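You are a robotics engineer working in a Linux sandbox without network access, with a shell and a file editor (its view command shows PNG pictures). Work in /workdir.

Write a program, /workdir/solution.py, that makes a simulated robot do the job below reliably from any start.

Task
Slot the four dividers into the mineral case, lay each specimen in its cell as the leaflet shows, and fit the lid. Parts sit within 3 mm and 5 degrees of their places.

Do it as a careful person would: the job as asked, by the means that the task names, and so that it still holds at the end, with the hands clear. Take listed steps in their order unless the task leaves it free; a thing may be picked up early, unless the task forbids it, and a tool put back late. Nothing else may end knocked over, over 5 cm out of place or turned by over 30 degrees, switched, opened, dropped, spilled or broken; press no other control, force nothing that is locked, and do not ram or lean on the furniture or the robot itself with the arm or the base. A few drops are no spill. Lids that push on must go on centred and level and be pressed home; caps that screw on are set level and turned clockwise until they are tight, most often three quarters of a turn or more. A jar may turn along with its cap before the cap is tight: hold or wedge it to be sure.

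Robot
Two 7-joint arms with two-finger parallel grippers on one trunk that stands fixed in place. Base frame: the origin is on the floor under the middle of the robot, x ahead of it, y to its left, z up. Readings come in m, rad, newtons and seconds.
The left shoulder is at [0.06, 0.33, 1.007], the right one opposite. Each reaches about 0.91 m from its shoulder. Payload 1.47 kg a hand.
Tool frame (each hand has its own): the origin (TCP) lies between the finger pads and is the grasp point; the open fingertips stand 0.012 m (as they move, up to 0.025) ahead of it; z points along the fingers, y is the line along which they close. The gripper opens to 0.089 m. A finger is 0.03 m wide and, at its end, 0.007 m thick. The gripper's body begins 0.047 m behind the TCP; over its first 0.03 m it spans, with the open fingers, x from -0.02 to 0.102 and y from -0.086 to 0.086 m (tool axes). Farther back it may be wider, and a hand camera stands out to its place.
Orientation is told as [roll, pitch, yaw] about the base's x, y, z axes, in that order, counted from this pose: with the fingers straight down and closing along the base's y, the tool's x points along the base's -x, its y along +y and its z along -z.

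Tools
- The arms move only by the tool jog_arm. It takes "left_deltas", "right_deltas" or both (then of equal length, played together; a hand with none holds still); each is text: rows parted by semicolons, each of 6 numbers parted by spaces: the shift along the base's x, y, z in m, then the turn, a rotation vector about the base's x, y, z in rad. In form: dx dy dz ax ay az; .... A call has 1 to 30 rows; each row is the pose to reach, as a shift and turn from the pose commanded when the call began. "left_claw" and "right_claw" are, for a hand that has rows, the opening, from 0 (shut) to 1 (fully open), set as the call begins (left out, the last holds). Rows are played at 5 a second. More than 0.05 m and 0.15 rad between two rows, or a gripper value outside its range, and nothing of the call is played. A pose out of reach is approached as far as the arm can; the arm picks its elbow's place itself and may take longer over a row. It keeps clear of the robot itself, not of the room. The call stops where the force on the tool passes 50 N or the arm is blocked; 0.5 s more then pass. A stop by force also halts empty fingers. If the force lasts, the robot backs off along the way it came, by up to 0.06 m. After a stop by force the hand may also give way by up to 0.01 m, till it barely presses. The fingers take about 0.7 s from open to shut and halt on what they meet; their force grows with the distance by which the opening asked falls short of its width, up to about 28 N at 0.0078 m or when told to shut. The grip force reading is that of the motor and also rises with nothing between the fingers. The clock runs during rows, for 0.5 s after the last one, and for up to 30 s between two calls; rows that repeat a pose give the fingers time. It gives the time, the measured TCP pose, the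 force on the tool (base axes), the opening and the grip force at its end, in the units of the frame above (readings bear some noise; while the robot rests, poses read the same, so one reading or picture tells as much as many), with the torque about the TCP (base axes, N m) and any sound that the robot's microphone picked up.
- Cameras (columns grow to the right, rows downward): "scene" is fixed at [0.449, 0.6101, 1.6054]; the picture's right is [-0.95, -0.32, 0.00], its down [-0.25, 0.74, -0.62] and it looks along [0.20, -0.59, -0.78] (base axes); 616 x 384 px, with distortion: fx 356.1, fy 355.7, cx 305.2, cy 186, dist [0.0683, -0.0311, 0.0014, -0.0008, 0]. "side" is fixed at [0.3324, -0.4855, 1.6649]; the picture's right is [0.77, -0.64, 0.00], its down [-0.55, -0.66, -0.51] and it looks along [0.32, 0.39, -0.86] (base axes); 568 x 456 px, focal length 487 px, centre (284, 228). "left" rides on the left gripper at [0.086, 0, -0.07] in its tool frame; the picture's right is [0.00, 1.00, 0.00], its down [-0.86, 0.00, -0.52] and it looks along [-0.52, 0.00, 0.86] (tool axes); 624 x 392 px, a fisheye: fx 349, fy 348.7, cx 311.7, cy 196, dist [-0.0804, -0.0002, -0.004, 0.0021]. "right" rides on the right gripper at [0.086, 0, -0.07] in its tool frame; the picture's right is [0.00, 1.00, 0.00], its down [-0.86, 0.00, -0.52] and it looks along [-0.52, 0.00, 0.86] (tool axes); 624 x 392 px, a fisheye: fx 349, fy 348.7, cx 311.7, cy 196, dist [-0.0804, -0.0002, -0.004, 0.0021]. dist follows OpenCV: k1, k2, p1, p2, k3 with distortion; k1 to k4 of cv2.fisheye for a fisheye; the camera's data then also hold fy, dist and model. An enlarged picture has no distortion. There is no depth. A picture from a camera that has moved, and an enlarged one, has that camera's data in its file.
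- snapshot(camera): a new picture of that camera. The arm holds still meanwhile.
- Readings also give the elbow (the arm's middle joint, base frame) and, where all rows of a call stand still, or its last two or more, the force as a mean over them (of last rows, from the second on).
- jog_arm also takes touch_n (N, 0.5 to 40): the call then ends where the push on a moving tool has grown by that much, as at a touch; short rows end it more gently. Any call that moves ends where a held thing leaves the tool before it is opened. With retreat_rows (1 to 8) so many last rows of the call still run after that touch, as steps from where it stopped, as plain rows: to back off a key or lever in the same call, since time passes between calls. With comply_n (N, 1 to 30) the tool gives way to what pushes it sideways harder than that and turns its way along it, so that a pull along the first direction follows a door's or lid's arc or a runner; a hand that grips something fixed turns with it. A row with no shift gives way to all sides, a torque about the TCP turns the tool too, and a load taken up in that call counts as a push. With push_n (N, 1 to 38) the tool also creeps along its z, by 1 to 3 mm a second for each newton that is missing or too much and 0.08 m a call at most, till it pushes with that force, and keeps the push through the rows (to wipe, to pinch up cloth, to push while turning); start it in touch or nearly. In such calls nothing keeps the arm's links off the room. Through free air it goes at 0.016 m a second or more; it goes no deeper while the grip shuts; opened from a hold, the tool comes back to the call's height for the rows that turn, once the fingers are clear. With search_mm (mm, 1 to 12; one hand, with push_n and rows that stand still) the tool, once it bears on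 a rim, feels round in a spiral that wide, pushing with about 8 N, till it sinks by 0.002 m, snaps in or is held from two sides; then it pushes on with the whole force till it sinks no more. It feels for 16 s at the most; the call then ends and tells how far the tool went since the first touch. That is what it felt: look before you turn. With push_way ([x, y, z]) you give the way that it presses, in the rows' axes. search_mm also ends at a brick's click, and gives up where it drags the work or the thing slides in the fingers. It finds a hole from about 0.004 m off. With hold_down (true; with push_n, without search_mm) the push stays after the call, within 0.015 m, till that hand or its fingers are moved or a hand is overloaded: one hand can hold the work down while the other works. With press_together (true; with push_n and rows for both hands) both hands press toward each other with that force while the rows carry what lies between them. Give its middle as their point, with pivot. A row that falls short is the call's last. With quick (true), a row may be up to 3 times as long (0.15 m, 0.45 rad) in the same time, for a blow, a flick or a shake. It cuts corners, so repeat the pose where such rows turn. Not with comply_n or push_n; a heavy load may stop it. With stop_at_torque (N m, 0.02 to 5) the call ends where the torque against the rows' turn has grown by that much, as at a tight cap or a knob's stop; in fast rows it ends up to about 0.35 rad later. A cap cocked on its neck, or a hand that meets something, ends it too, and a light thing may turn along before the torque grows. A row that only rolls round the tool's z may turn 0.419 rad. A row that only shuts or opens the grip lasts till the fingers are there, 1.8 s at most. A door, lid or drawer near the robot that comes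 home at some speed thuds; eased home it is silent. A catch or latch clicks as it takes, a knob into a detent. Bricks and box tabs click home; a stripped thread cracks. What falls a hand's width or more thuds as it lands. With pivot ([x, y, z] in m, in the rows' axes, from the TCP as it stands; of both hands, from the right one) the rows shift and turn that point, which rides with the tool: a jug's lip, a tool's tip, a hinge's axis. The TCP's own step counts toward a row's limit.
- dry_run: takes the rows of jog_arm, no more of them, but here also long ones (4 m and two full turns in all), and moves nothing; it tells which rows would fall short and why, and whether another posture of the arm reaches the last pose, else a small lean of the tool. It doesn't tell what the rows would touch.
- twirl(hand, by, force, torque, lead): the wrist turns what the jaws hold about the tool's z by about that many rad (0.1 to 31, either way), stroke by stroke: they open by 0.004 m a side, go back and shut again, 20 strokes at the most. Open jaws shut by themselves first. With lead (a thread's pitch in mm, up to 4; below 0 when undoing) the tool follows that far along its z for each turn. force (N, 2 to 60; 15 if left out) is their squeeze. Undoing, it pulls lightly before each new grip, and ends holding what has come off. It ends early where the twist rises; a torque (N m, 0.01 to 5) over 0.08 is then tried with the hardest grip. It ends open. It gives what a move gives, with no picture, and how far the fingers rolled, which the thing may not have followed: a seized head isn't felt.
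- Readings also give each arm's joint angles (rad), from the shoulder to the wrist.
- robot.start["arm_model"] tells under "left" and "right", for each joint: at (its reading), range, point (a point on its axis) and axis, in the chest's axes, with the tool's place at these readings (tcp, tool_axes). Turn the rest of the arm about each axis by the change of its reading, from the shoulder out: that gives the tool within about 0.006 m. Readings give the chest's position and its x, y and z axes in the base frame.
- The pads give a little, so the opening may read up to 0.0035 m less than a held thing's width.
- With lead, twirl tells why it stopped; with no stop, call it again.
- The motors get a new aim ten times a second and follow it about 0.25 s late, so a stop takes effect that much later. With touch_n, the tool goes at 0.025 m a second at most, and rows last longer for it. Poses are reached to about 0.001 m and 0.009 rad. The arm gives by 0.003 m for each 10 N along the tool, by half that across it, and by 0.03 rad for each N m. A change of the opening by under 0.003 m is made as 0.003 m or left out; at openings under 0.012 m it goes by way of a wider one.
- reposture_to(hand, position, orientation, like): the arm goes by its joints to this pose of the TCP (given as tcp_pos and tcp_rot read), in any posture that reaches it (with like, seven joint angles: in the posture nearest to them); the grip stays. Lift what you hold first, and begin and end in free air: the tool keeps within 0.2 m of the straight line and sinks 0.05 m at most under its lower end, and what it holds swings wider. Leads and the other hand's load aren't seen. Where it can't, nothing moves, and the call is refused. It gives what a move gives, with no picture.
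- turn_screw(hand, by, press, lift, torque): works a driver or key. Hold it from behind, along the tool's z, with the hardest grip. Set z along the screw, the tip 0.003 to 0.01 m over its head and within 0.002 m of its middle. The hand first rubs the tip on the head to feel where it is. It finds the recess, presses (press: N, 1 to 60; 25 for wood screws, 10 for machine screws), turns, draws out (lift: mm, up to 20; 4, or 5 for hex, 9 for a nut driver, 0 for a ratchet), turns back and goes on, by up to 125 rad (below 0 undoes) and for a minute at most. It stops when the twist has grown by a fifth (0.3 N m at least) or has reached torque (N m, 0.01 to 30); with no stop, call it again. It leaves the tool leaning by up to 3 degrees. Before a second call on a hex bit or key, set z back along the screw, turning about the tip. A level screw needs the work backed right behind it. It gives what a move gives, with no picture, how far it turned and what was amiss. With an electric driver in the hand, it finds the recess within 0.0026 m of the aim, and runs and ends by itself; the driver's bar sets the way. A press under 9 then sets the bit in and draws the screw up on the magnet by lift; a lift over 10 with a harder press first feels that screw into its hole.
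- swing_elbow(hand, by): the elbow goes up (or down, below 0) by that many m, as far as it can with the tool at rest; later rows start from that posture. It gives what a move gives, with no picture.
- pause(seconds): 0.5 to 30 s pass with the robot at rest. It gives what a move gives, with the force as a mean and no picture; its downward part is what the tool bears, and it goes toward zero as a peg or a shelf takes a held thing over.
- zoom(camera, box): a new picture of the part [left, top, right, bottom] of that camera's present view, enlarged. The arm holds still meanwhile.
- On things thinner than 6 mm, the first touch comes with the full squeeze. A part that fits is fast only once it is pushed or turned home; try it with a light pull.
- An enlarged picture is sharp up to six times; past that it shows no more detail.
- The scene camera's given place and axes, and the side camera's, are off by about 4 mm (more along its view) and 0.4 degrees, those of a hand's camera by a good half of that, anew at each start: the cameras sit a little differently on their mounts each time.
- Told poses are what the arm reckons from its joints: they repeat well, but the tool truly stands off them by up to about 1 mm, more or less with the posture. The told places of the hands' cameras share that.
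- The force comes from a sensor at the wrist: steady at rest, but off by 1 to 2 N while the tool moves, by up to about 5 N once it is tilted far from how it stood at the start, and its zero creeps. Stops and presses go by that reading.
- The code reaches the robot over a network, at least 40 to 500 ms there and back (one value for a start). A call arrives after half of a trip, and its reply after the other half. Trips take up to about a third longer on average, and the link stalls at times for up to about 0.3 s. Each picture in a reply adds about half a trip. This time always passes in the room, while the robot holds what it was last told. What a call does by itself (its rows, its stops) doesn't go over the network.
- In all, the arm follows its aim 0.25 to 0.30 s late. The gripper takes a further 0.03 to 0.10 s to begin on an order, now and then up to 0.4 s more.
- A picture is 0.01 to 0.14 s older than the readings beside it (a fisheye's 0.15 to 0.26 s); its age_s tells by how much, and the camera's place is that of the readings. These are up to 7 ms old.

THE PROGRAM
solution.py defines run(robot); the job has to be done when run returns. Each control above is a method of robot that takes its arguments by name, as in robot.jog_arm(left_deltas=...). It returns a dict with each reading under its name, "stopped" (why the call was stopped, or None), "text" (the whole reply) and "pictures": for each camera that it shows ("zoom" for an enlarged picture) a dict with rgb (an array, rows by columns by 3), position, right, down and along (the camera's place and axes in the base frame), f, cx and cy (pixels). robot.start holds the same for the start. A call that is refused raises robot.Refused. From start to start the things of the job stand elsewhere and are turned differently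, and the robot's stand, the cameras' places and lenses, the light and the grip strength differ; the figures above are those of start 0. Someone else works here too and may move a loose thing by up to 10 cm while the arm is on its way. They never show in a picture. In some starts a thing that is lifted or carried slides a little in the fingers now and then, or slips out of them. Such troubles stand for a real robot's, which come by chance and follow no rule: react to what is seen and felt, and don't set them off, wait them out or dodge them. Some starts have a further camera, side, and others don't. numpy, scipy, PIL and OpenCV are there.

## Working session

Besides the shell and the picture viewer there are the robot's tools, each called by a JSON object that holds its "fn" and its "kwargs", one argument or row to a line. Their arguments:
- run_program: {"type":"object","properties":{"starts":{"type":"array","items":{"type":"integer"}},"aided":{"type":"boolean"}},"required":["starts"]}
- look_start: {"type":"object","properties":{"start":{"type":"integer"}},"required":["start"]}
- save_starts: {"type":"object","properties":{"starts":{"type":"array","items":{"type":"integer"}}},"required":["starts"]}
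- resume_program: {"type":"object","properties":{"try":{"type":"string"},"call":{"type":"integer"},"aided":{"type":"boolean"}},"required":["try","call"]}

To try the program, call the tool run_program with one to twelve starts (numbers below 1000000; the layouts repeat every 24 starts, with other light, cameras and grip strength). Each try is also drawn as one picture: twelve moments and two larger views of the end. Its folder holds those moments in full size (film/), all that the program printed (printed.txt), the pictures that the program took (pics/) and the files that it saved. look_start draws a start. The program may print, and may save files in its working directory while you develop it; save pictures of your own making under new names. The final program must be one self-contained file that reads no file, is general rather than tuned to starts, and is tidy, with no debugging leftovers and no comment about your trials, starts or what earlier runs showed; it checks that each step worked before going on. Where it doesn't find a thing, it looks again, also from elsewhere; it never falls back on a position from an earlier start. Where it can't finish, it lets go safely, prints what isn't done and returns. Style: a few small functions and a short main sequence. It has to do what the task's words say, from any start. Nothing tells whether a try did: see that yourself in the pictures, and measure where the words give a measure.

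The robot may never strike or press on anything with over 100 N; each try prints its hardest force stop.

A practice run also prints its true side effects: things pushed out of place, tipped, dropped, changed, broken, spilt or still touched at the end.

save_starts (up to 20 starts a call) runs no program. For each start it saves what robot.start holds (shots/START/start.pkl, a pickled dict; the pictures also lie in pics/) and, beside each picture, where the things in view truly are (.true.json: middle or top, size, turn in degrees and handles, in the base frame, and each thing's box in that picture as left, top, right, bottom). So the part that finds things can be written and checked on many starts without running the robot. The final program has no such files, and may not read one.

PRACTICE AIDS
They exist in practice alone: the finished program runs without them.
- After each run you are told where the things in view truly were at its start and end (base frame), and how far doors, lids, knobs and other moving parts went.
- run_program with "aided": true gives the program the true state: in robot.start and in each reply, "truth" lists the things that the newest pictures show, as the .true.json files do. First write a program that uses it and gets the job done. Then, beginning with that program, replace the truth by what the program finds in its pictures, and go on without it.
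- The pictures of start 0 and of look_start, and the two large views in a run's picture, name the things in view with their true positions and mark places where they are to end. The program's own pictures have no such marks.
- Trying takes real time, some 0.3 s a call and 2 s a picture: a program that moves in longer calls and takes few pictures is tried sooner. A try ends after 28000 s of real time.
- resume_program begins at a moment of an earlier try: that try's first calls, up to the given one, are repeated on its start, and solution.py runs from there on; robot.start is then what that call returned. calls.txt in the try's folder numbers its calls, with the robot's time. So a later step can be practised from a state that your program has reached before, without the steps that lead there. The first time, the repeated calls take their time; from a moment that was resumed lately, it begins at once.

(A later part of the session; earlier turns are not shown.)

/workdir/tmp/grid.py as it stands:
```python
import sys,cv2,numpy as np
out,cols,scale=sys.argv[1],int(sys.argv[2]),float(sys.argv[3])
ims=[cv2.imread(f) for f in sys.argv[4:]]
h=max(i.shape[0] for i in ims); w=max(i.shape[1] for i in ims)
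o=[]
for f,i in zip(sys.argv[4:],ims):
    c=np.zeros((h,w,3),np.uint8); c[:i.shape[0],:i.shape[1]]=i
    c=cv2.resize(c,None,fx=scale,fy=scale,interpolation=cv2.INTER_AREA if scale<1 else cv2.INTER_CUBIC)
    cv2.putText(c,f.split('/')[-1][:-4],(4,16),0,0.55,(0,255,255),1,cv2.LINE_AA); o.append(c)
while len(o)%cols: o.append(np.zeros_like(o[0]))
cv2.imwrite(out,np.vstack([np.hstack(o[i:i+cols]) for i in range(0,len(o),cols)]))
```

View /workdir/tmp/v1.png

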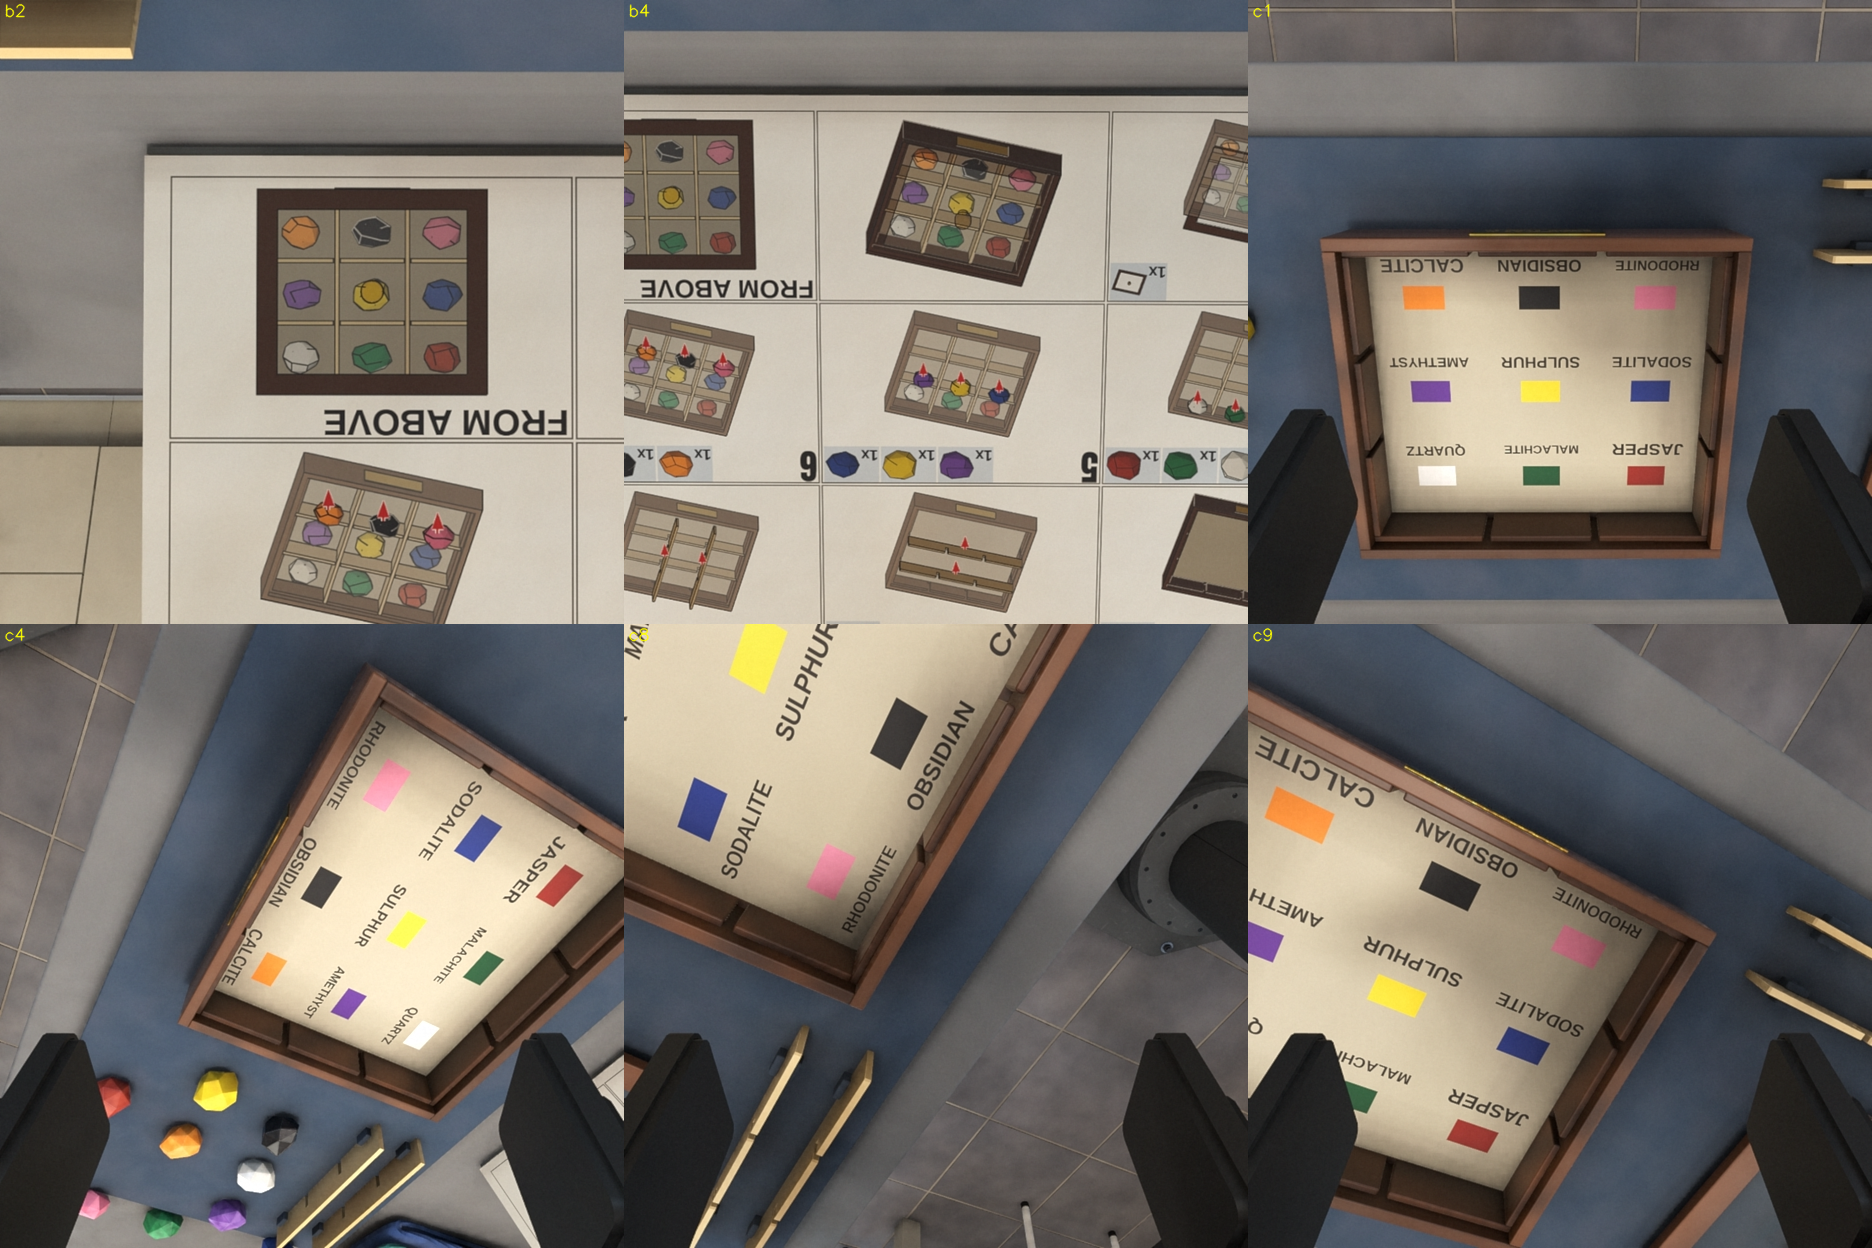

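```bash
cd /workdir; python3 - <<'E'
import pickle,numpy as np
for s in range(24):
    st=pickle.load(open(f'shots/{s}/start.pkl','rb'))
    m=st['arm_model']['left']; P=np.array(m['point']); A=np.array(m['axis'])
    t=np.array(m['tcp']); ax=np.array(m['tool_axes'])
    print(s,st['left_joint angles'],st['right_joint angles'],'upper %.4f fore %.4f'%(np.linalg.norm(P[3]-P[0]),np.linalg.norm(P[4]-P[3])),'W',(ax@(P[4]-t)).round(4),P[0], {c:(p['rgb'].shape[:2],p['f']) for c,p in st['pictures'].items() if c in('left','right')}, st['pictures']['left'].get('model'))
E
```

```text
0 [0.691, -0.213, -0.234, 2.128, -0.054, 1.222, -2.662] [1.306, -0.738, -0.723, 2.143, -0.461, 1.593, -2.426] upper 0.2977 fore 0.3511 W [ 0.0674  0.0351 -0.2468] [0.06 0.33 0.  ] {'right': ((392, 624), 349.0), 'left': ((392, 624), 349.0)} fisheye
1 [0.99, -0.183, -0.466, 1.944, -0.084, 1.361, -2.594] [-0.527, -0.288, -0.37, 2.105, -0.106, 1.307, 2.286] upper 0.2976 fore 0.3512 W [ 0.0649  0.0395 -0.2467] [0.06 0.33 0.  ] {'right': ((392, 624), 349.0), 'left': ((392, 624), 349.0)} fisheye
2 [0.763, -0.3, -0.122, 2.0, -0.033, 1.44, -2.491] [1.607, -0.663, -1.075, 2.147, -0.585, 1.386, -2.384] upper 0.2977 fore 0.3512 W [ 0.0605  0.046  -0.2468] [0.06 0.33 0.  ] {'right': ((392, 624), 349.0), 'left': ((392, 624), 349.0)} fisheye
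3 [0.417, 0.063, 0.213, 1.873, -0.014, 1.206, -2.508] [1.293, -0.766, -0.691, 2.103, -0.463, 1.663, -2.433] upper 0.2977 fore 0.3512 W [ 0.0611  0.045  -0.2468] [0.06 0.33 0.  ] {'right': ((392, 624), 349.0), 'left': ((392, 624), 349.0)} fisheye
4 [1.068, -0.436, -0.401, 2.112, -0.168, 1.436, -2.417] [-0.939, -0.267, 0.14, 2.133, 0.038, 1.272, 2.327] upper 0.2976 fore 0.3512 W [ 0.057   0.0503 -0.2468] [0.06 0.33 0.  ] {'right': ((392, 624), 349.0), 'left': ((392, 624), 349.0)} fisheye
5 [0.707, -0.124, -0.204, 2.094, -0.028, 1.169, -2.627] [1.347, -0.635, -0.768, 2.124, -0.426, 1.511, -2.428] upper 0.2977 fore 0.3512 W [ 0.0661  0.0375 -0.2468] [0.06 0.33 0.  ] {'right': ((392, 624), 349.0), 'left': ((392, 624), 349.0)} fisheye
6 [0.7, -0.216, -0.23, 1.974, -0.051, 1.379, -2.655] [-0.951, -0.271, 0.136, 2.059, 0.035, 1.349, 2.311] upper 0.2976 fore 0.3512 W [ 0.0672  0.0356 -0.2468] [0.06 0.33 0.  ] {'right': ((392, 624), 349.0), 'left': ((392, 624), 349.0)} fisheye
7 [0.113, 0.394, 0.429, 1.33, -0.162, 1.452, -2.609] [-0.902, -0.267, -0.044, 2.077, -0.012, 1.332, 2.199] upper 0.2977 fore 0.3511 W [ 0.0655  0.0386 -0.2468] [0.06 0.33 0.  ] {'right': ((392, 624), 349.0), 'left': ((392, 624), 349.0)} fisheye
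8 [0.693, -0.194, -0.229, 2.147, -0.047, 1.183, -2.656] [-1.353, -0.405, 1.127, 2.004, 0.375, 1.335, 2.793] upper 0.2977 fore 0.3511 W [ 0.0672  0.0354 -0.2468] [0.06 0.33 0.  ] {'right': ((392, 624), 349.0), 'left': ((392, 624), 349.0)} fisheye
9 [1.646, -0.45, -1.208, 2.051, -0.44, 1.286, -2.536] [1.388, -0.567, -0.784, 2.051, -0.391, 1.517, -2.431] upper 0.2977 fore 0.3511 W [ 0.0624  0.0433 -0.2468] [0.06 0.33 0.  ] {'right': ((392, 624), 349.0), 'left': ((392, 624), 349.0)} fisheye
10 [0.686, -0.22, -0.239, 2.178, -0.056, 1.18, -2.667] [-0.152, -0.335, -0.614, 2.091, -0.195, 1.332, 2.449] upper 0.2977 fore 0.3511 W [ 0.0676  0.0347 -0.2468] [0.06 0.33 0.  ] {'right': ((392, 624), 349.0), 'left': ((392, 624), 349.0)} fisheye
11 [0.681, -0.25, -0.248, 2.196, -0.066, 1.192, -2.677] [-0.932, -0.265, 0.14, 1.962, 0.037, 1.442, 2.339] upper 0.2977 fore 0.3512 W [ 0.068   0.034  -0.2468] [0.06 0.33 0.  ] {'right': ((392, 624), 349.0), 'left': ((392, 624), 349.0)} fisheye
12 [0.058, 0.323, 0.489, 1.445, -0.152, 1.41, -2.592] [1.131, -0.564, -0.845, 2.169, -0.419, 1.386, -2.691] upper 0.2976 fore 0.3512 W [ 0.0647  0.0397 -0.2467] [0.06 0.33 0.  ] {'right': ((392, 624), 349.0), 'left': ((392, 624), 349.0)} fisheye
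13 [0.684, -0.227, -0.241, 2.183, -0.059, 1.178, -2.669] [1.375, -0.6, -0.77, 2.049, -0.403, 1.552, -2.431] upper 0.2976 fore 0.3512 W [ 0.0676  0.0346 -0.2468] [0.06 0.33 0.  ] {'right': ((392, 624), 349.0), 'left': ((392, 624), 349.0)} fisheye
14 [0.698, -0.157, 0.005, 1.829, 0.0, 1.471, -2.438] [-1.052, -0.332, 0.768, 2.065, 0.234, 1.326, 2.772] upper 0.2977 fore 0.3512 W [ 0.058   0.0492 -0.2468] [0.06 0.33 0.  ] {'right': ((392, 624), 349.0), 'left': ((392, 624), 349.0)} fisheye
15 [0.443, 0.113, 0.236, 1.588, -0.026, 1.443, -2.461] [-1.047, -0.52, 0.737, 2.065, 0.344, 1.482, 2.735] upper 0.2977 fore 0.3511 W [ 0.0591  0.0477 -0.2468] [0.06 0.33 0.  ] {'right': ((392, 624), 349.0), 'left': ((392, 624), 349.0)} fisheye
16 [0.08, 0.192, 0.442, 1.73, -0.086, 1.239, -2.597] [-1.14, -0.518, 0.782, 2.196, 0.367, 1.346, 2.63] upper 0.2977 fore 0.3511 W [ 0.065   0.0394 -0.2468] [0.06 0.33 0.  ] {'right': ((392, 624), 349.0), 'left': ((392, 624), 349.0)} fisheye
17 [0.686, -0.229, -0.243, 2.168, -0.059, 1.199, -2.669] [-0.737, -0.257, -0.054, 2.18, -0.014, 1.218, 2.358] upper 0.2977 fore 0.3511 W [ 0.0677  0.0347 -0.2468] [0.06 0.33 0.  ] {'right': ((392, 624), 349.0), 'left': ((392, 624), 349.0)} fisheye
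18 [1.059, -0.389, -0.379, 2.011, -0.141, 1.496, -2.423] [1.419, -0.543, -0.836, 2.121, -0.4, 1.419, -2.417] upper 0.2977 fore 0.3512 W [ 0.0573  0.05   -0.2468] [0.06 0.33 0.  ] {'right': ((392, 624), 349.0), 'left': ((392, 624), 349.0)} fisheye
19 [0.693, -0.269, -0.251, 2.073, -0.068, 1.328, -2.676] [1.344, -0.677, -0.73, 2.054, -0.433, 1.62, -2.429] upper 0.2977 fore 0.3512 W [ 0.0679  0.0342 -0.2467] [0.06 0.33 0.  ] {'right': ((392, 624), 349.0), 'left': ((392, 624), 349.0)} fisheye
20 [0.698, -0.227, -0.236, 1.998, -0.052, 1.365, -2.66] [-0.956, -0.264, 0.133, 1.958, 0.035, 1.447, 2.309] upper 0.2977 fore 0.3512 W [ 0.0673  0.0353 -0.2469] [0.06 0.33 0.  ] {'right': ((392, 624), 349.0), 'left': ((392, 624), 349.0)} fisheye
21 [0.668, -0.321, -0.271, 2.229, -0.091, 1.223, -2.7] [1.401, -0.609, -0.771, 2.009, -0.408, 1.592, -2.426] upper 0.2976 fore 0.3511 W [ 0.0687  0.0324 -0.2468] [0.06 0.33 0.  ] {'right': ((392, 624), 349.0), 'left': ((392, 624), 349.0)} fisheye
22 [1.114, -0.387, -0.606, 2.03, -0.218, 1.438, -2.567] [-0.958, -0.269, 0.134, 2.068, 0.037, 1.34, 2.304] upper 0.2977 fore 0.3511 W [ 0.0639  0.0413 -0.2468] [0.06 0.33 0.  ] {'right': ((392, 624), 349.0), 'left': ((392, 624), 349.0)} fisheye
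23 [0.695, -0.22, -0.024, 1.908, -0.005, 1.452, -2.47] [1.34, -0.654, -0.773, 2.161, -0.442, 1.491, -2.423] upper 0.2977 fore 0.3511 W [ 0.0596  0.0474 -0.2468] [0.06 0.33 0.  ] {'right': ((392, 624), 349.0), 'left': ((392, 624), 349.0)} fisheye
```

```bash
cd /workdir; cat > tmp/base.py <<'E'
import numpy as np, pickle, cv2
from scipy.spatial.transform import Rotation as Rot

def rz(a): return Rot.from_rotvec([0, 0, a]).as_matrix()
def wrap(a): return (a + np.pi) % (2 * np.pi) - np.pi
def axes(psi, lean=(0, 0)):
    """psi: azimuth of the camera side; lean: where the fingers point (rad, x and y)"""
    return Rot.from_rotvec([lean[1], -lean[0], 0]).as_matrix() @ rz(psi) @ np.diag([1., -1, -1])
def split(R):
    z = R[:, 2]; n = np.hypot(z[0], z[1])
    lean = z[:2] / max(n, 1e-9) * np.arctan2(n, -z[2])
    M = axes(0, lean) @ np.diag([1., -1, -1]); M = M.T @ R
    return np.arctan2(M[1, 0], M[0, 0]), lean
CAM = np.array([0.086, 0, -0.07]); ALONG = np.array([-0.5178, 0, 0.8555])

class Arm:
    def __init__(s, robot, name):
        s.robot, s.name = robot, name
        s.sign = 1 if name == "left" else -1
        s.S = np.array([0.06, 0.33 * s.sign, 1.007])
        s.read(robot.start)
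    def read(s, r):
        s.last = r
        s.p = np.array(r[s.name + "_tcp_pos"], float)
        s.R = Rot.from_euler("xyz", r[s.name + "_tcp_rot"]).as_matrix() @ np.diag([-1., 1, -1])
        s.q = r[s.name + "_joint angles"]
        return r
    def az(s, p): return np.arctan2(p[1] - s.S[1], p[0] - s.S[0])
    def stretch(s, p, R):
        v = p - 0.2468 * R[:, 2] - s.S; a = v @ R[:, 2]
        return np.hypot(a, np.sqrt(v @ v - a * a) - 0.076)
    def go(s, p, R=None, claw=None, step=0.04, hold=1, **kw):
        p = np.array(p, float); R = s.R if R is None else R
        a0, l0 = split(s.R); a1, l1 = split(R)
        c = s.az(s.p) + s.sign * s.q[6]; a0 = c + wrap(a0 - c)
        c = s.az(p); a1 = c + wrap(a1 - c)
        n = max(1, int(np.ceil(max(np.linalg.norm(p - s.p) / step, (abs(a1 - a0) + np.linalg.norm(l1 - l0)) / 0.14))))
        path = [(s.p + (p - s.p) * t, axes(a0 + (a1 - a0) * t, l0 + (l1 - l0) * t)) for t in np.arange(1, n + 1) / n]
        path += [path[-1]] * hold
        bp, bR = s.p, s.R
        for i in range(0, len(path), 30):
            part = path[i:i + 30]
            rows = [np.r_[q - bp, Rot.from_matrix(M @ bR.T).as_rotvec()] for q, M in part]
            bp, bR = part[-1]
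            kw[s.name + "_deltas"] = ";".join(" ".join("%.5f" % v for v in r) for r in rows)
            if claw is not None: kw[s.name + "_claw"] = claw
            r = s.read(s.robot.jog_arm(**kw))
        extra = [l for l in r["text"].split("\n") if not l.startswith(("left_", "right_", "chest", "time_s")) and "allow a turn" not in l]
        print(s.name, p.round(4), "err", ((s.p - p) * 1000).round(1), np.degrees(Rot.from_matrix(s.R @ R.T).as_rotvec()).round(1), "st %.3f" % s.stretch(p, R), r["stopped"], "F", r[s.name + "_ft_force"], "w", r[s.name + "_width"], r[s.name + "_grasp_force"], "q7", s.q[6], "t", r["time_s"], extra)
        return r
    def shot(s, name, box=None):
        r = s.robot.snapshot(camera=s.name) if box is None else s.robot.zoom(camera=s.name, box=[int(b) for b in box])
        p = dict(list(r["pictures"].values())[0])
        p["tcp"] = s.p; p["R"] = s.R; p["hand"] = s.name; p["box"] = box; p["width"] = s.last[s.name + "_width"]
        pickle.dump(p, open(f"{name}.pkl", "wb"))
        cv2.imwrite(f"{name}.png", p["rgb"][:, :, ::-1])
        return p
    def pix(s, X):
        q = s.R.T @ (np.array(X) - s.p) - CAM
        c = np.array([q[1], q @ [-0.8555, 0, -0.5178], q @ ALONG])
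        th = np.arctan2(np.hypot(c[0], c[1]), c[2]); td = th * (1 - 0.08 * th * th)
        return np.array([312, 196]) + 349 * td * c[:2] / max(np.hypot(c[0], c[1]), 1e-9)
    def zoom_at(s, name, X, half):
        u = s.pix(X)
        return s.shot(name, [max(0, u[0] - half), max(0, u[1] - half), min(624, u[0] + half), min(392, u[1] + half)])
    def aim(s, X, dist, R, off=0.0):
        d = Rot.from_rotvec([0, off, 0]).apply(ALONG)
        p = np.array(X) - R @ (dist * d + CAM)
        if s.stretch(p, R) > 0.642:
            print("out of reach", p, s.stretch(p, R)); return None
        return s.go(p, R)
    def park(s):
        s.go([0.3, 0.62 * s.sign, 1.08], axes(0.9 * s.sign))
E
cat tmp/base.py > solution.py; cat >> solution.py <<'E'

def run(robot):
    L, R = Arm(robot, "left"), Arm(robot, "right")
    cy = -0.045
    L.go([0.45, 0.35, 1.08], axes(1.5)); L.park()
    R.go([0.5, -0.3, 1.05], axes(0))
    C = np.array([0.675, cy, 0.765])
    k = 0
    for psi, lean, d in [(0, (.55, 0), .25), (0, (.3, 0.2), .25), (0, (.9, 0), .25), (-0.8, (.3, .3), .25), (-1.57, (.1, .1), .25), (-1.57, (.2, -.4), .25), (-2.0, (.1, .1), .22),
                         (0.8, (.5, .3), .25), (1.57, (.3, .5), .25), (1.57, (.4, .2), .22), (2.4, (0, 0), .25), (3.1, (0, 0), .25), (3.1, (-.3, 0), .25)]:
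        if R.aim(C, d, axes(psi, lean), 0.1):
            R.zoom_at(f"c{k}", C, 165)
        k += 1
    # slots, close
    for i, (X, psi, lean) in enumerate([((-0.09, 0.033, 0.015), 0, (.4, 0.1)), ((0.09, -0.033, 0.015), 3.1, (0, 0)), ((0.029, -0.1, 0.015), 1.57, (.2, .4)), ((-0.029, -0.1, 0.015), 1.57, (.1, .1))]):
        if R.aim(C + X, 0.2, axes(psi, lean), 0.1):
            R.zoom_at(f"s{i}", C + X, 52)
    R.go([0.62, cy - 0.13, 0.93], axes(3.0, (0.2, 0)))
    X = [0.92, cy - 0.13, 0.785]
    if R.aim(X, 0.21, axes(3.05, (0.35, 0))):
        R.zoom_at("leaf", X, 100)
    if R.aim(X, 0.25, axes(3.05, (0.3, 0))):
        R.zoom_at("leaf2", X, 75)
    R.go([0.62, cy - 0.13, 0.95], axes(3.0, (0.2, 0)))
    R.go([0.62, cy - 0.265, 0.95], axes(0, (0.2, 0)))
    X = np.array([0.79, cy - 0.265, 0.76]); k = 0
    for psi, lean, d in [(0, (.9, 0), .22), (0, (1.2, 0), .22), (1.57, (.5, 0.3), .22), (2.5, (.1, 0), .22), (-1.57, (.5, 0), .22)]:
        if R.aim(X, d, axes(psi, lean), 0.1):
            R.zoom_at(f"d{k}", X, 165)
            R.zoom_at(f"e{k}", X + [-0.02, -0.07, 0], 52)
        k += 1
    R.go([0.5, -0.35, 1.05], axes(0)); R.park()
    X = np.array([0.73, 0.225, 0.76]); k = 0
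    L.go([0.5, 0.3, 1.0], axes(0))
    for psi, lean, d in [(0, (.55, 0), .28), (1.57, (.2, 0.2), .28), (2.4, (.1, 0), .28), (1.57, (0, -0.5), .3), (-1.57, (.2, 0), .28)]:
        if L.aim(X, d, axes(psi, lean), 0.1):
            L.zoom_at(f"l{k}", X, 165)
            L.zoom_at(f"k{k}", X, 40)
        k += 1
E
```

```text
(no output)
```

{"fn": "run_program", "kwargs": {
  "starts": [1]
}}

```text
start 1: the program ran to its end; ended at 115 s after 70 calls; force stops 0; side effects: none; picture: runs/006_start1/film.png
truly, at the start (base frame, m): mineral case middle [0.675, -0.045, 0.767], turned -90.0 degrees; long divider middle [0.55, 0.22, 0.76], turned -90.0 degrees; short divider middle [0.77, -0.31, 0.76], turned -90.0 degrees; long divider middle [0.59, 0.22, 0.76], turned -90.0 degrees; short divider middle [0.81, -0.31, 0.76], turned -90.0 degrees; jasper specimen middle [0.657, -0.43, 0.759], turned -156.0 degrees; malachite specimen middle [0.589, -0.245, 0.759], turned 164.0 degrees; quartz specimen middle [0.73, -0.241, 0.759], turned 160.0 degrees; sodalite specimen middle [0.713, -0.371, 0.759], turned -49.0 degrees; sulphur specimen middle [0.651, -0.237, 0.759], turned -19.0 degrees; amethyst specimen middle [0.595, -0.366, 0.759], turned 63.0 degrees; rhodonite specimen middle [0.563, -0.31, 0.759], turned -104.0 degrees; obsidian specimen middle [0.75, -0.448, 0.755], turned -38.0 degrees; calcite specimen middle [0.721, -0.293, 0.759], turned 6.0 degrees; glazed case lid middle [0.73, 0.225, 0.764], turned -90.0 degrees; blue craft board middle [0.685, -0.045, 0.748], turned -90.0 degrees
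truly, at the end (base frame, m): mineral case middle [0.675, -0.045, 0.767], turned -90.0 degrees; long divider middle [0.55, 0.22, 0.76], turned -90.0 degrees; short divider middle [0.77, -0.31, 0.76], turned -90.0 degrees; long divider middle [0.59, 0.22, 0.76], turned -90.0 degrees; short divider middle [0.81, -0.31, 0.76], turned -90.0 degrees; jasper specimen middle [0.657, -0.43, 0.759], turned -156.0 degrees; malachite specimen middle [0.589, -0.245, 0.759], turned 164.0 degrees; quartz specimen middle [0.73, -0.241, 0.759], turned 160.0 degrees; sodalite specimen middle [0.713, -0.371, 0.759], turned -49.0 degrees; sulphur specimen middle [0.651, -0.237, 0.759], turned -19.0 degrees; amethyst specimen middle [0.595, -0.366, 0.759], turned 63.0 degrees; rhodonite specimen middle [0.563, -0.31, 0.759], turned -104.0 degrees; obsidian specimen middle [0.75, -0.448, 0.755], turned -38.0 degrees; calcite specimen middle [0.721, -0.293, 0.759], turned 6.0 degrees; glazed case lid middle [0.73, 0.225, 0.764], turned -90.0 degrees; blue craft board middle [0.685, -0.045, 0.748], turned -90.0 degrees
] err [-0.2  0.7  0. ] [ 0.1 -0.2  0.1] st 0.483 None F [0.4, 0.1, 0.2] w 0.0889 0.0 q7 -2.272 t 64.7 []
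out of reach [ 0.86112962 -0.17292028  0.88024279] 0.6666875932904467
out of reach [ 0.83614665 -0.17102586  0.90966251] 0.6585793109127341
right [ 0.62  -0.175  0.95 ] err [ 0.4 -0.3  0.1] [-0.1  0.2  0.1] st 0.490 None F [0.7, -0.1, 0.0] w 0.0889 0.0 q7 -2.299 t 65.8 []
right [ 0.62 -0.31  0.95] err [-0.2 -0.1  0.2] [ 0.   0.3 -0.1] st 0.469 None F [0.2, 0.1, -0.1] w 0.0889 0.0 q7 0.175 t 71.0 []
right [ 0.6946 -0.31    0.8467] err [ 0.4  0.2 -0.1] [-0.1 -0.1 -0.2] st 0.400 None F [0.5, 0.3, 0.2] w 0.0889 0.1 q7 1.08 t 73.5 []
right [ 0.6732 -0.31    0.8146] err [-0.6 -0.1  0.2] [ 0.1 -0.1  0.2] st 0.395 None F [0.6, 0.2, 0.4] w 0.0889 0.0 q7 0.918 t 75.4 []
right [ 0.7286 -0.3383  0.8698] err [-0.3 -0.4 -0.3] [-0.2 -0.  -0.2] st 0.491 None F [0.4, 0.0, 0.1] w 0.0889 0.1 q7 0.82 t 80.2 []
right [ 0.7703 -0.3049  0.8873] err [-36.6 -28.1 -15.6] [ 26.4 -12.8 -43.5] st 0.622 None F [0.6, 0.4, 0.4] w 0.0889 0.1 q7 0.988 t 81.7 ['right hand out of reach, approached as far as the arm can: row 2 (row 2: the arm is stretched; short by 0.003 m and 0.052 rad)']
right [ 0.7283 -0.3186  0.8729] err [ 1.3 -5.5 -0.9] [-24.1  -1.6  53.4] st 0.486 None F [0.5, 0.3, -0.2] w 0.0889 0.1 q7 3.06 t 86.6 ['right hand out of reach, approached as far as the arm can: row 19 (row 19: joint 7 at its end (1 is at the shoulder); short by 0.001 m and 0.157 rad)']
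right [ 0.5  -0.35  1.05] err [-0.5 -0.4  0.8] [ 0.  -0.2  0. ] st 0.466 None F [0.7, -0.1, 0.1] w 0.0889 0.0 q7 2.525 t 89.5 []
right [ 0.3  -0.62  1.08] err [ 0.2  0.8 -1.1] [ 0.2  0.3 -0. ] st 0.439 None F [0.4, -0.1, 0.5] w 0.0889 0.0 q7 2.56 t 92.3 []
left [0.5 0.3 1. ] err [ 0.6 -0.6  0.3] [-0.  -0.3 -0.2] st 0.437 None F [-0.1, -0.3, -0.1] w 0.0889 0.0 q7 0.12 t 95.3 []
left [0.6637 0.225  0.9338] err [-0.6  0.6 -0.8] [-0.3  0.1 -0. ] st 0.432 None F [0.3, 0.1, -0.5] w 0.0889 0.1 q7 0.197 t 97.3 []
left [0.6933 0.2226 0.9423] err [ 0.1 -0.2  0.8] [0.  0.1 0.1] st 0.554 None F [-0.1, -0.2, 0.1] w 0.0889 0.0 q7 1.667 t 101.6 []
left [0.6865 0.2482 0.9394] err [-0.  -0.4  0. ] [ 0.2 -0.1  0.1] st 0.558 None F [0.4, -0.2, 0.0] w 0.0889 0.2 q7 2.253 t 104.5 []
left [0.73   0.359  0.9157] err [-0.1  0.6 -0.6] [-0.2  0.  -0. ] st 0.624 None F [0.4, 0.1, 0.0] w 0.0889 0.0 q7 1.164 t 107.9 []
left [0.6937 0.1907 0.9392] err [ 0.8 -0.5  0.6] [-0.2 -0.1 -0.1] st 0.550 None F [0.2, -0.1, 0.0] w 0.0889 0.1 q7 -1.379 t 114.6 []
```

```bash
cd /workdir/runs/006_start1; cat printed.txt | cut -c1-260 | head -30; ls *.png; python3 ../../tmp/grid.py ../../tmp/v1.png 4 0.75 c?.png c1?.png;  python3 ../../tmp/grid.py ../../tmp/v2.png 3 1 s?.png e0.png e1.png; python3 ../../tmp/grid.py ../../tmp/v3.png 3 1 l0.png l3.png k3.png k0.png d0.png d1.png
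```

```text
left [0.45 0.35 1.08] err [0.5 0.1 0.3] [-0.1 -0.3 -0.1] st 0.449 None F [0.2, -0.2, 0.1] w 0.0889 0.1 q7 1.503 t 8.3 []
left [0.3  0.62 1.08] err [-0.8  0.  -0.3] [0.1 0.4 0.1] st 0.439 None F [0.1, -0.2, 0.2] w 0.0889 0.1 q7 0.368 t 10.8 []
right [ 0.5  -0.3   1.05] err [ 0.2  0.4 -0.4] [-0.1  0.1 -0.2] st 0.466 None F [0.5, 0.0, 0.3] w 0.0889 0.1 q7 0.089 t 16.2 []
right [ 0.6119 -0.045   0.909 ] err [-0.6 -0.1  0. ] [-0.1 -0.   0.1] st 0.449 None F [0.1, 0.1, 0.2] w 0.0889 0.1 q7 1.035 t 18.9 []
right [ 0.6498 -0.0761  0.917 ] err [ 0.4 -0.7  0.5] [-0.2  0.   0. ] st 0.499 None F [0.5, 0.6, 0.2] w 0.0889 0.1 q7 0.4 t 20.6 []
right [ 0.5663 -0.045   0.8786] err [-0.8  0.4 -0.1] [ 0.4 -0.1  0.2] st 0.363 None F [0.4, 0.0, 0.2] w 0.0889 0.0 q7 2.281 t 22.7 []
right [ 0.6446 -0.1057  0.9068] err [ 0.4 -0.1 -0.1] [0.1 0.2 0.1] st 0.474 None F [-0.1, 0.1, 0.1] w 0.0889 0.0 q7 0.97 t 26.1 []
right [ 0.6596 -0.0819  0.917 ] err [ 0.5  0.6 -0.3] [-0.1  0.  -0. ] st 0.561 None F [0.5, 0.0, 0.2] w 0.0889 0.1 q7 1.925 t 28.8 []
right [ 0.6441 -0.0045  0.9137] err [ 0.2 -0.2  0.4] [-0.1  0.1  0.1] st 0.621 None F [0.6, -0.3, 0.0] w 0.0889 0.1 q7 2.278 t 30.8 []
right [ 0.6587 -0.0655  0.8912] err [-0.6 -0.8  0.4] [ 0.1 -0.2  0.1] st 0.560 None F [0.3, -0.1, -0.1] w 0.0889 0.1 q7 2.351 t 33.3 []
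right [ 0.6135 -0.0755  0.9064] err [0.4 0.2 0.2] [-0.1 -0.  -0.3] st 0.416 None F [0.6, 0.0, -0.3] w 0.0889 0.1 q7 -0.152 t 39.2 []
right [ 0.6293 -0.0997  0.9051] err [-0.3  0.3 -0.4] [ 0.4 -0.  -0.2] st 0.449 None F [0.3, 0.1, 0.2] w 0.0889 0.1 q7 -1.136 t 41.9 []
right [ 0.6249 -0.0615  0.8826] err [ 0.3 -0.1 -0.5] [-0.1  0.   0.3] st 0.455 None F [0.2, -0.1, 0.2] w 0.0889 0.2 q7 -0.716 t 43.7 []
right [ 0.6592 -0.0305  0.9207] err [ 0.2 -0.1  0.3] [-0.1 -0.1 -0.2] st 0.615 None F [0.0, -0.2, -0.1] w 0.0889 0.0 q7 -1.686 t 46.8 []
right [ 0.6536 -0.0441  0.9207] err [-0.6  0.   0.1] [-0.1  0.  -0. ] st 0.605 None F [0.5, 0.2, 0.0] w 0.0889 0.0 q7 -2.347 t 49.1 []
out of reach [ 0.70054575 -0.04410804  0.92010835] 0.7159030105678351
right [ 0.542  -0.0227  0.8813] err [0.4 0.  0.1] [ 0.  -0.2  0.1] st 0.415 None F [0.6, 0.0, 0.2] w 0.0889 0.0 q7 1.028 t 55.5 []
out of reach [ 0.76503883 -0.07800162  0.89058396] 0.6852396268027287
right [ 0.6826 -0.1878  0.8797] err [-0.3 -0.1  0.3] [-0.3 -0.2  0. ] st 0.509 None F [0.1, -0.3, -0.1] w 0.0889 0.0 q7 -1.255 t 59.5 []
right [ 0.635  -0.1561  0.8895] err [ 0.   0.1 -0.6] [ 0.2  0.1 -0. ] st 0.509 None F [0.7, 0.3, 0.2] w 0.0889 0.0 q7 -1.011 t 61.2 []
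right [ 0.62  -0.175  0.93 ] err [-0.2  0.7  0. ] [ 0.1 -0.2  0.1] st 0.483 None F [0.4, 0.1, 0.2] w 0.0889 0.0 q7 -2.272 t 64.7 []
out of reach [ 0.86112962 -0.17292028  0.88024279] 0.6666875932904467
out of reach [ 0.83614665 -0.17102586  0.90966251] 0.6585793109127341
right [ 0.62  -0.175  0.95 ] err [ 0.4 -0.3  0.1] [-0.1  0.2  0.1] st 0.490 None F [0.7, -0.1, 0.0] w 0.0889 0.0 q7 -2.299 t 65.8 []
right [ 0.62 -0.31  0.95] err [-0.2 -0.1  0.2] [ 0.   0.3 -0.1] st 0.469 None F [0.2, 0.1, -0.1] w 0.0889 0.0 q7 0.175 t 71.0 []
right [ 0.6946 -0.31    0.8467] err [ 0.4  0.2 -0.1] [-0.1 -0.1 -0.2] st 0.400 None F [0.5, 0.3, 0.2] w 0.0889 0.1 q7 1.08 t 73.5 []
right [ 0.6732 -0.31    0.8146] err [-0.6 -0.1  0.2] [ 0.1 -0.1  0.2] st 0.395 None F [0.6, 0.2, 0.4] w 0.0889 0.0 q7 0.918 t 75.4 []
right [ 0.7286 -0.3383  0.8698] err [-0.3 -0.4 -0.3] [-0.2 -0.  -0.2] st 0.491 None F [0.4, 0.0, 0.1] w 0.0889 0.1 q7 0.82 t 80.2 []
right [ 0.7703 -0.3049  0.8873] err [-36.6 -28.1 -15.6] [ 26.4 -12.8 -43.5] st 0.622 None F [0.6, 0.4, 0.4] w 0.0889 0.1 q7 0.988 t 81.7 ['right hand out of reach, approached as far as the arm can: row 2 (row 2: the arm is stretched; short by 0.003 m and 0.052
right [ 0.7283 -0.3186  0.8729] err [ 1.3 -5.5 -0.9] [-24.1  -1.6  53.4] st 0.486 None F [0.5, 0.3, -0.2] w 0.0889 0.1 q7 3.06 t 86.6 ['right hand out of reach, approached as far as the arm can: row 19 (row 19: joint 7 at its end (1 is at the shoulder); short 
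c0.png
c1.png
c10.png
c11.png
c2.png
c3.png
c4.png
c5.png
c6.png
c7.png
c8.png
c9.png
d0.png
d1.png
d2.png
d3.png
d4.png
e0.png
e1.png
e2.png
e3.png
e4.png
film.png
k0.png
k1.png
k2.png
k3.png
k4.png
l0.png
l1.png
l2.png
l3.png
l4.png
s0.png
s2.png
s3.png
```

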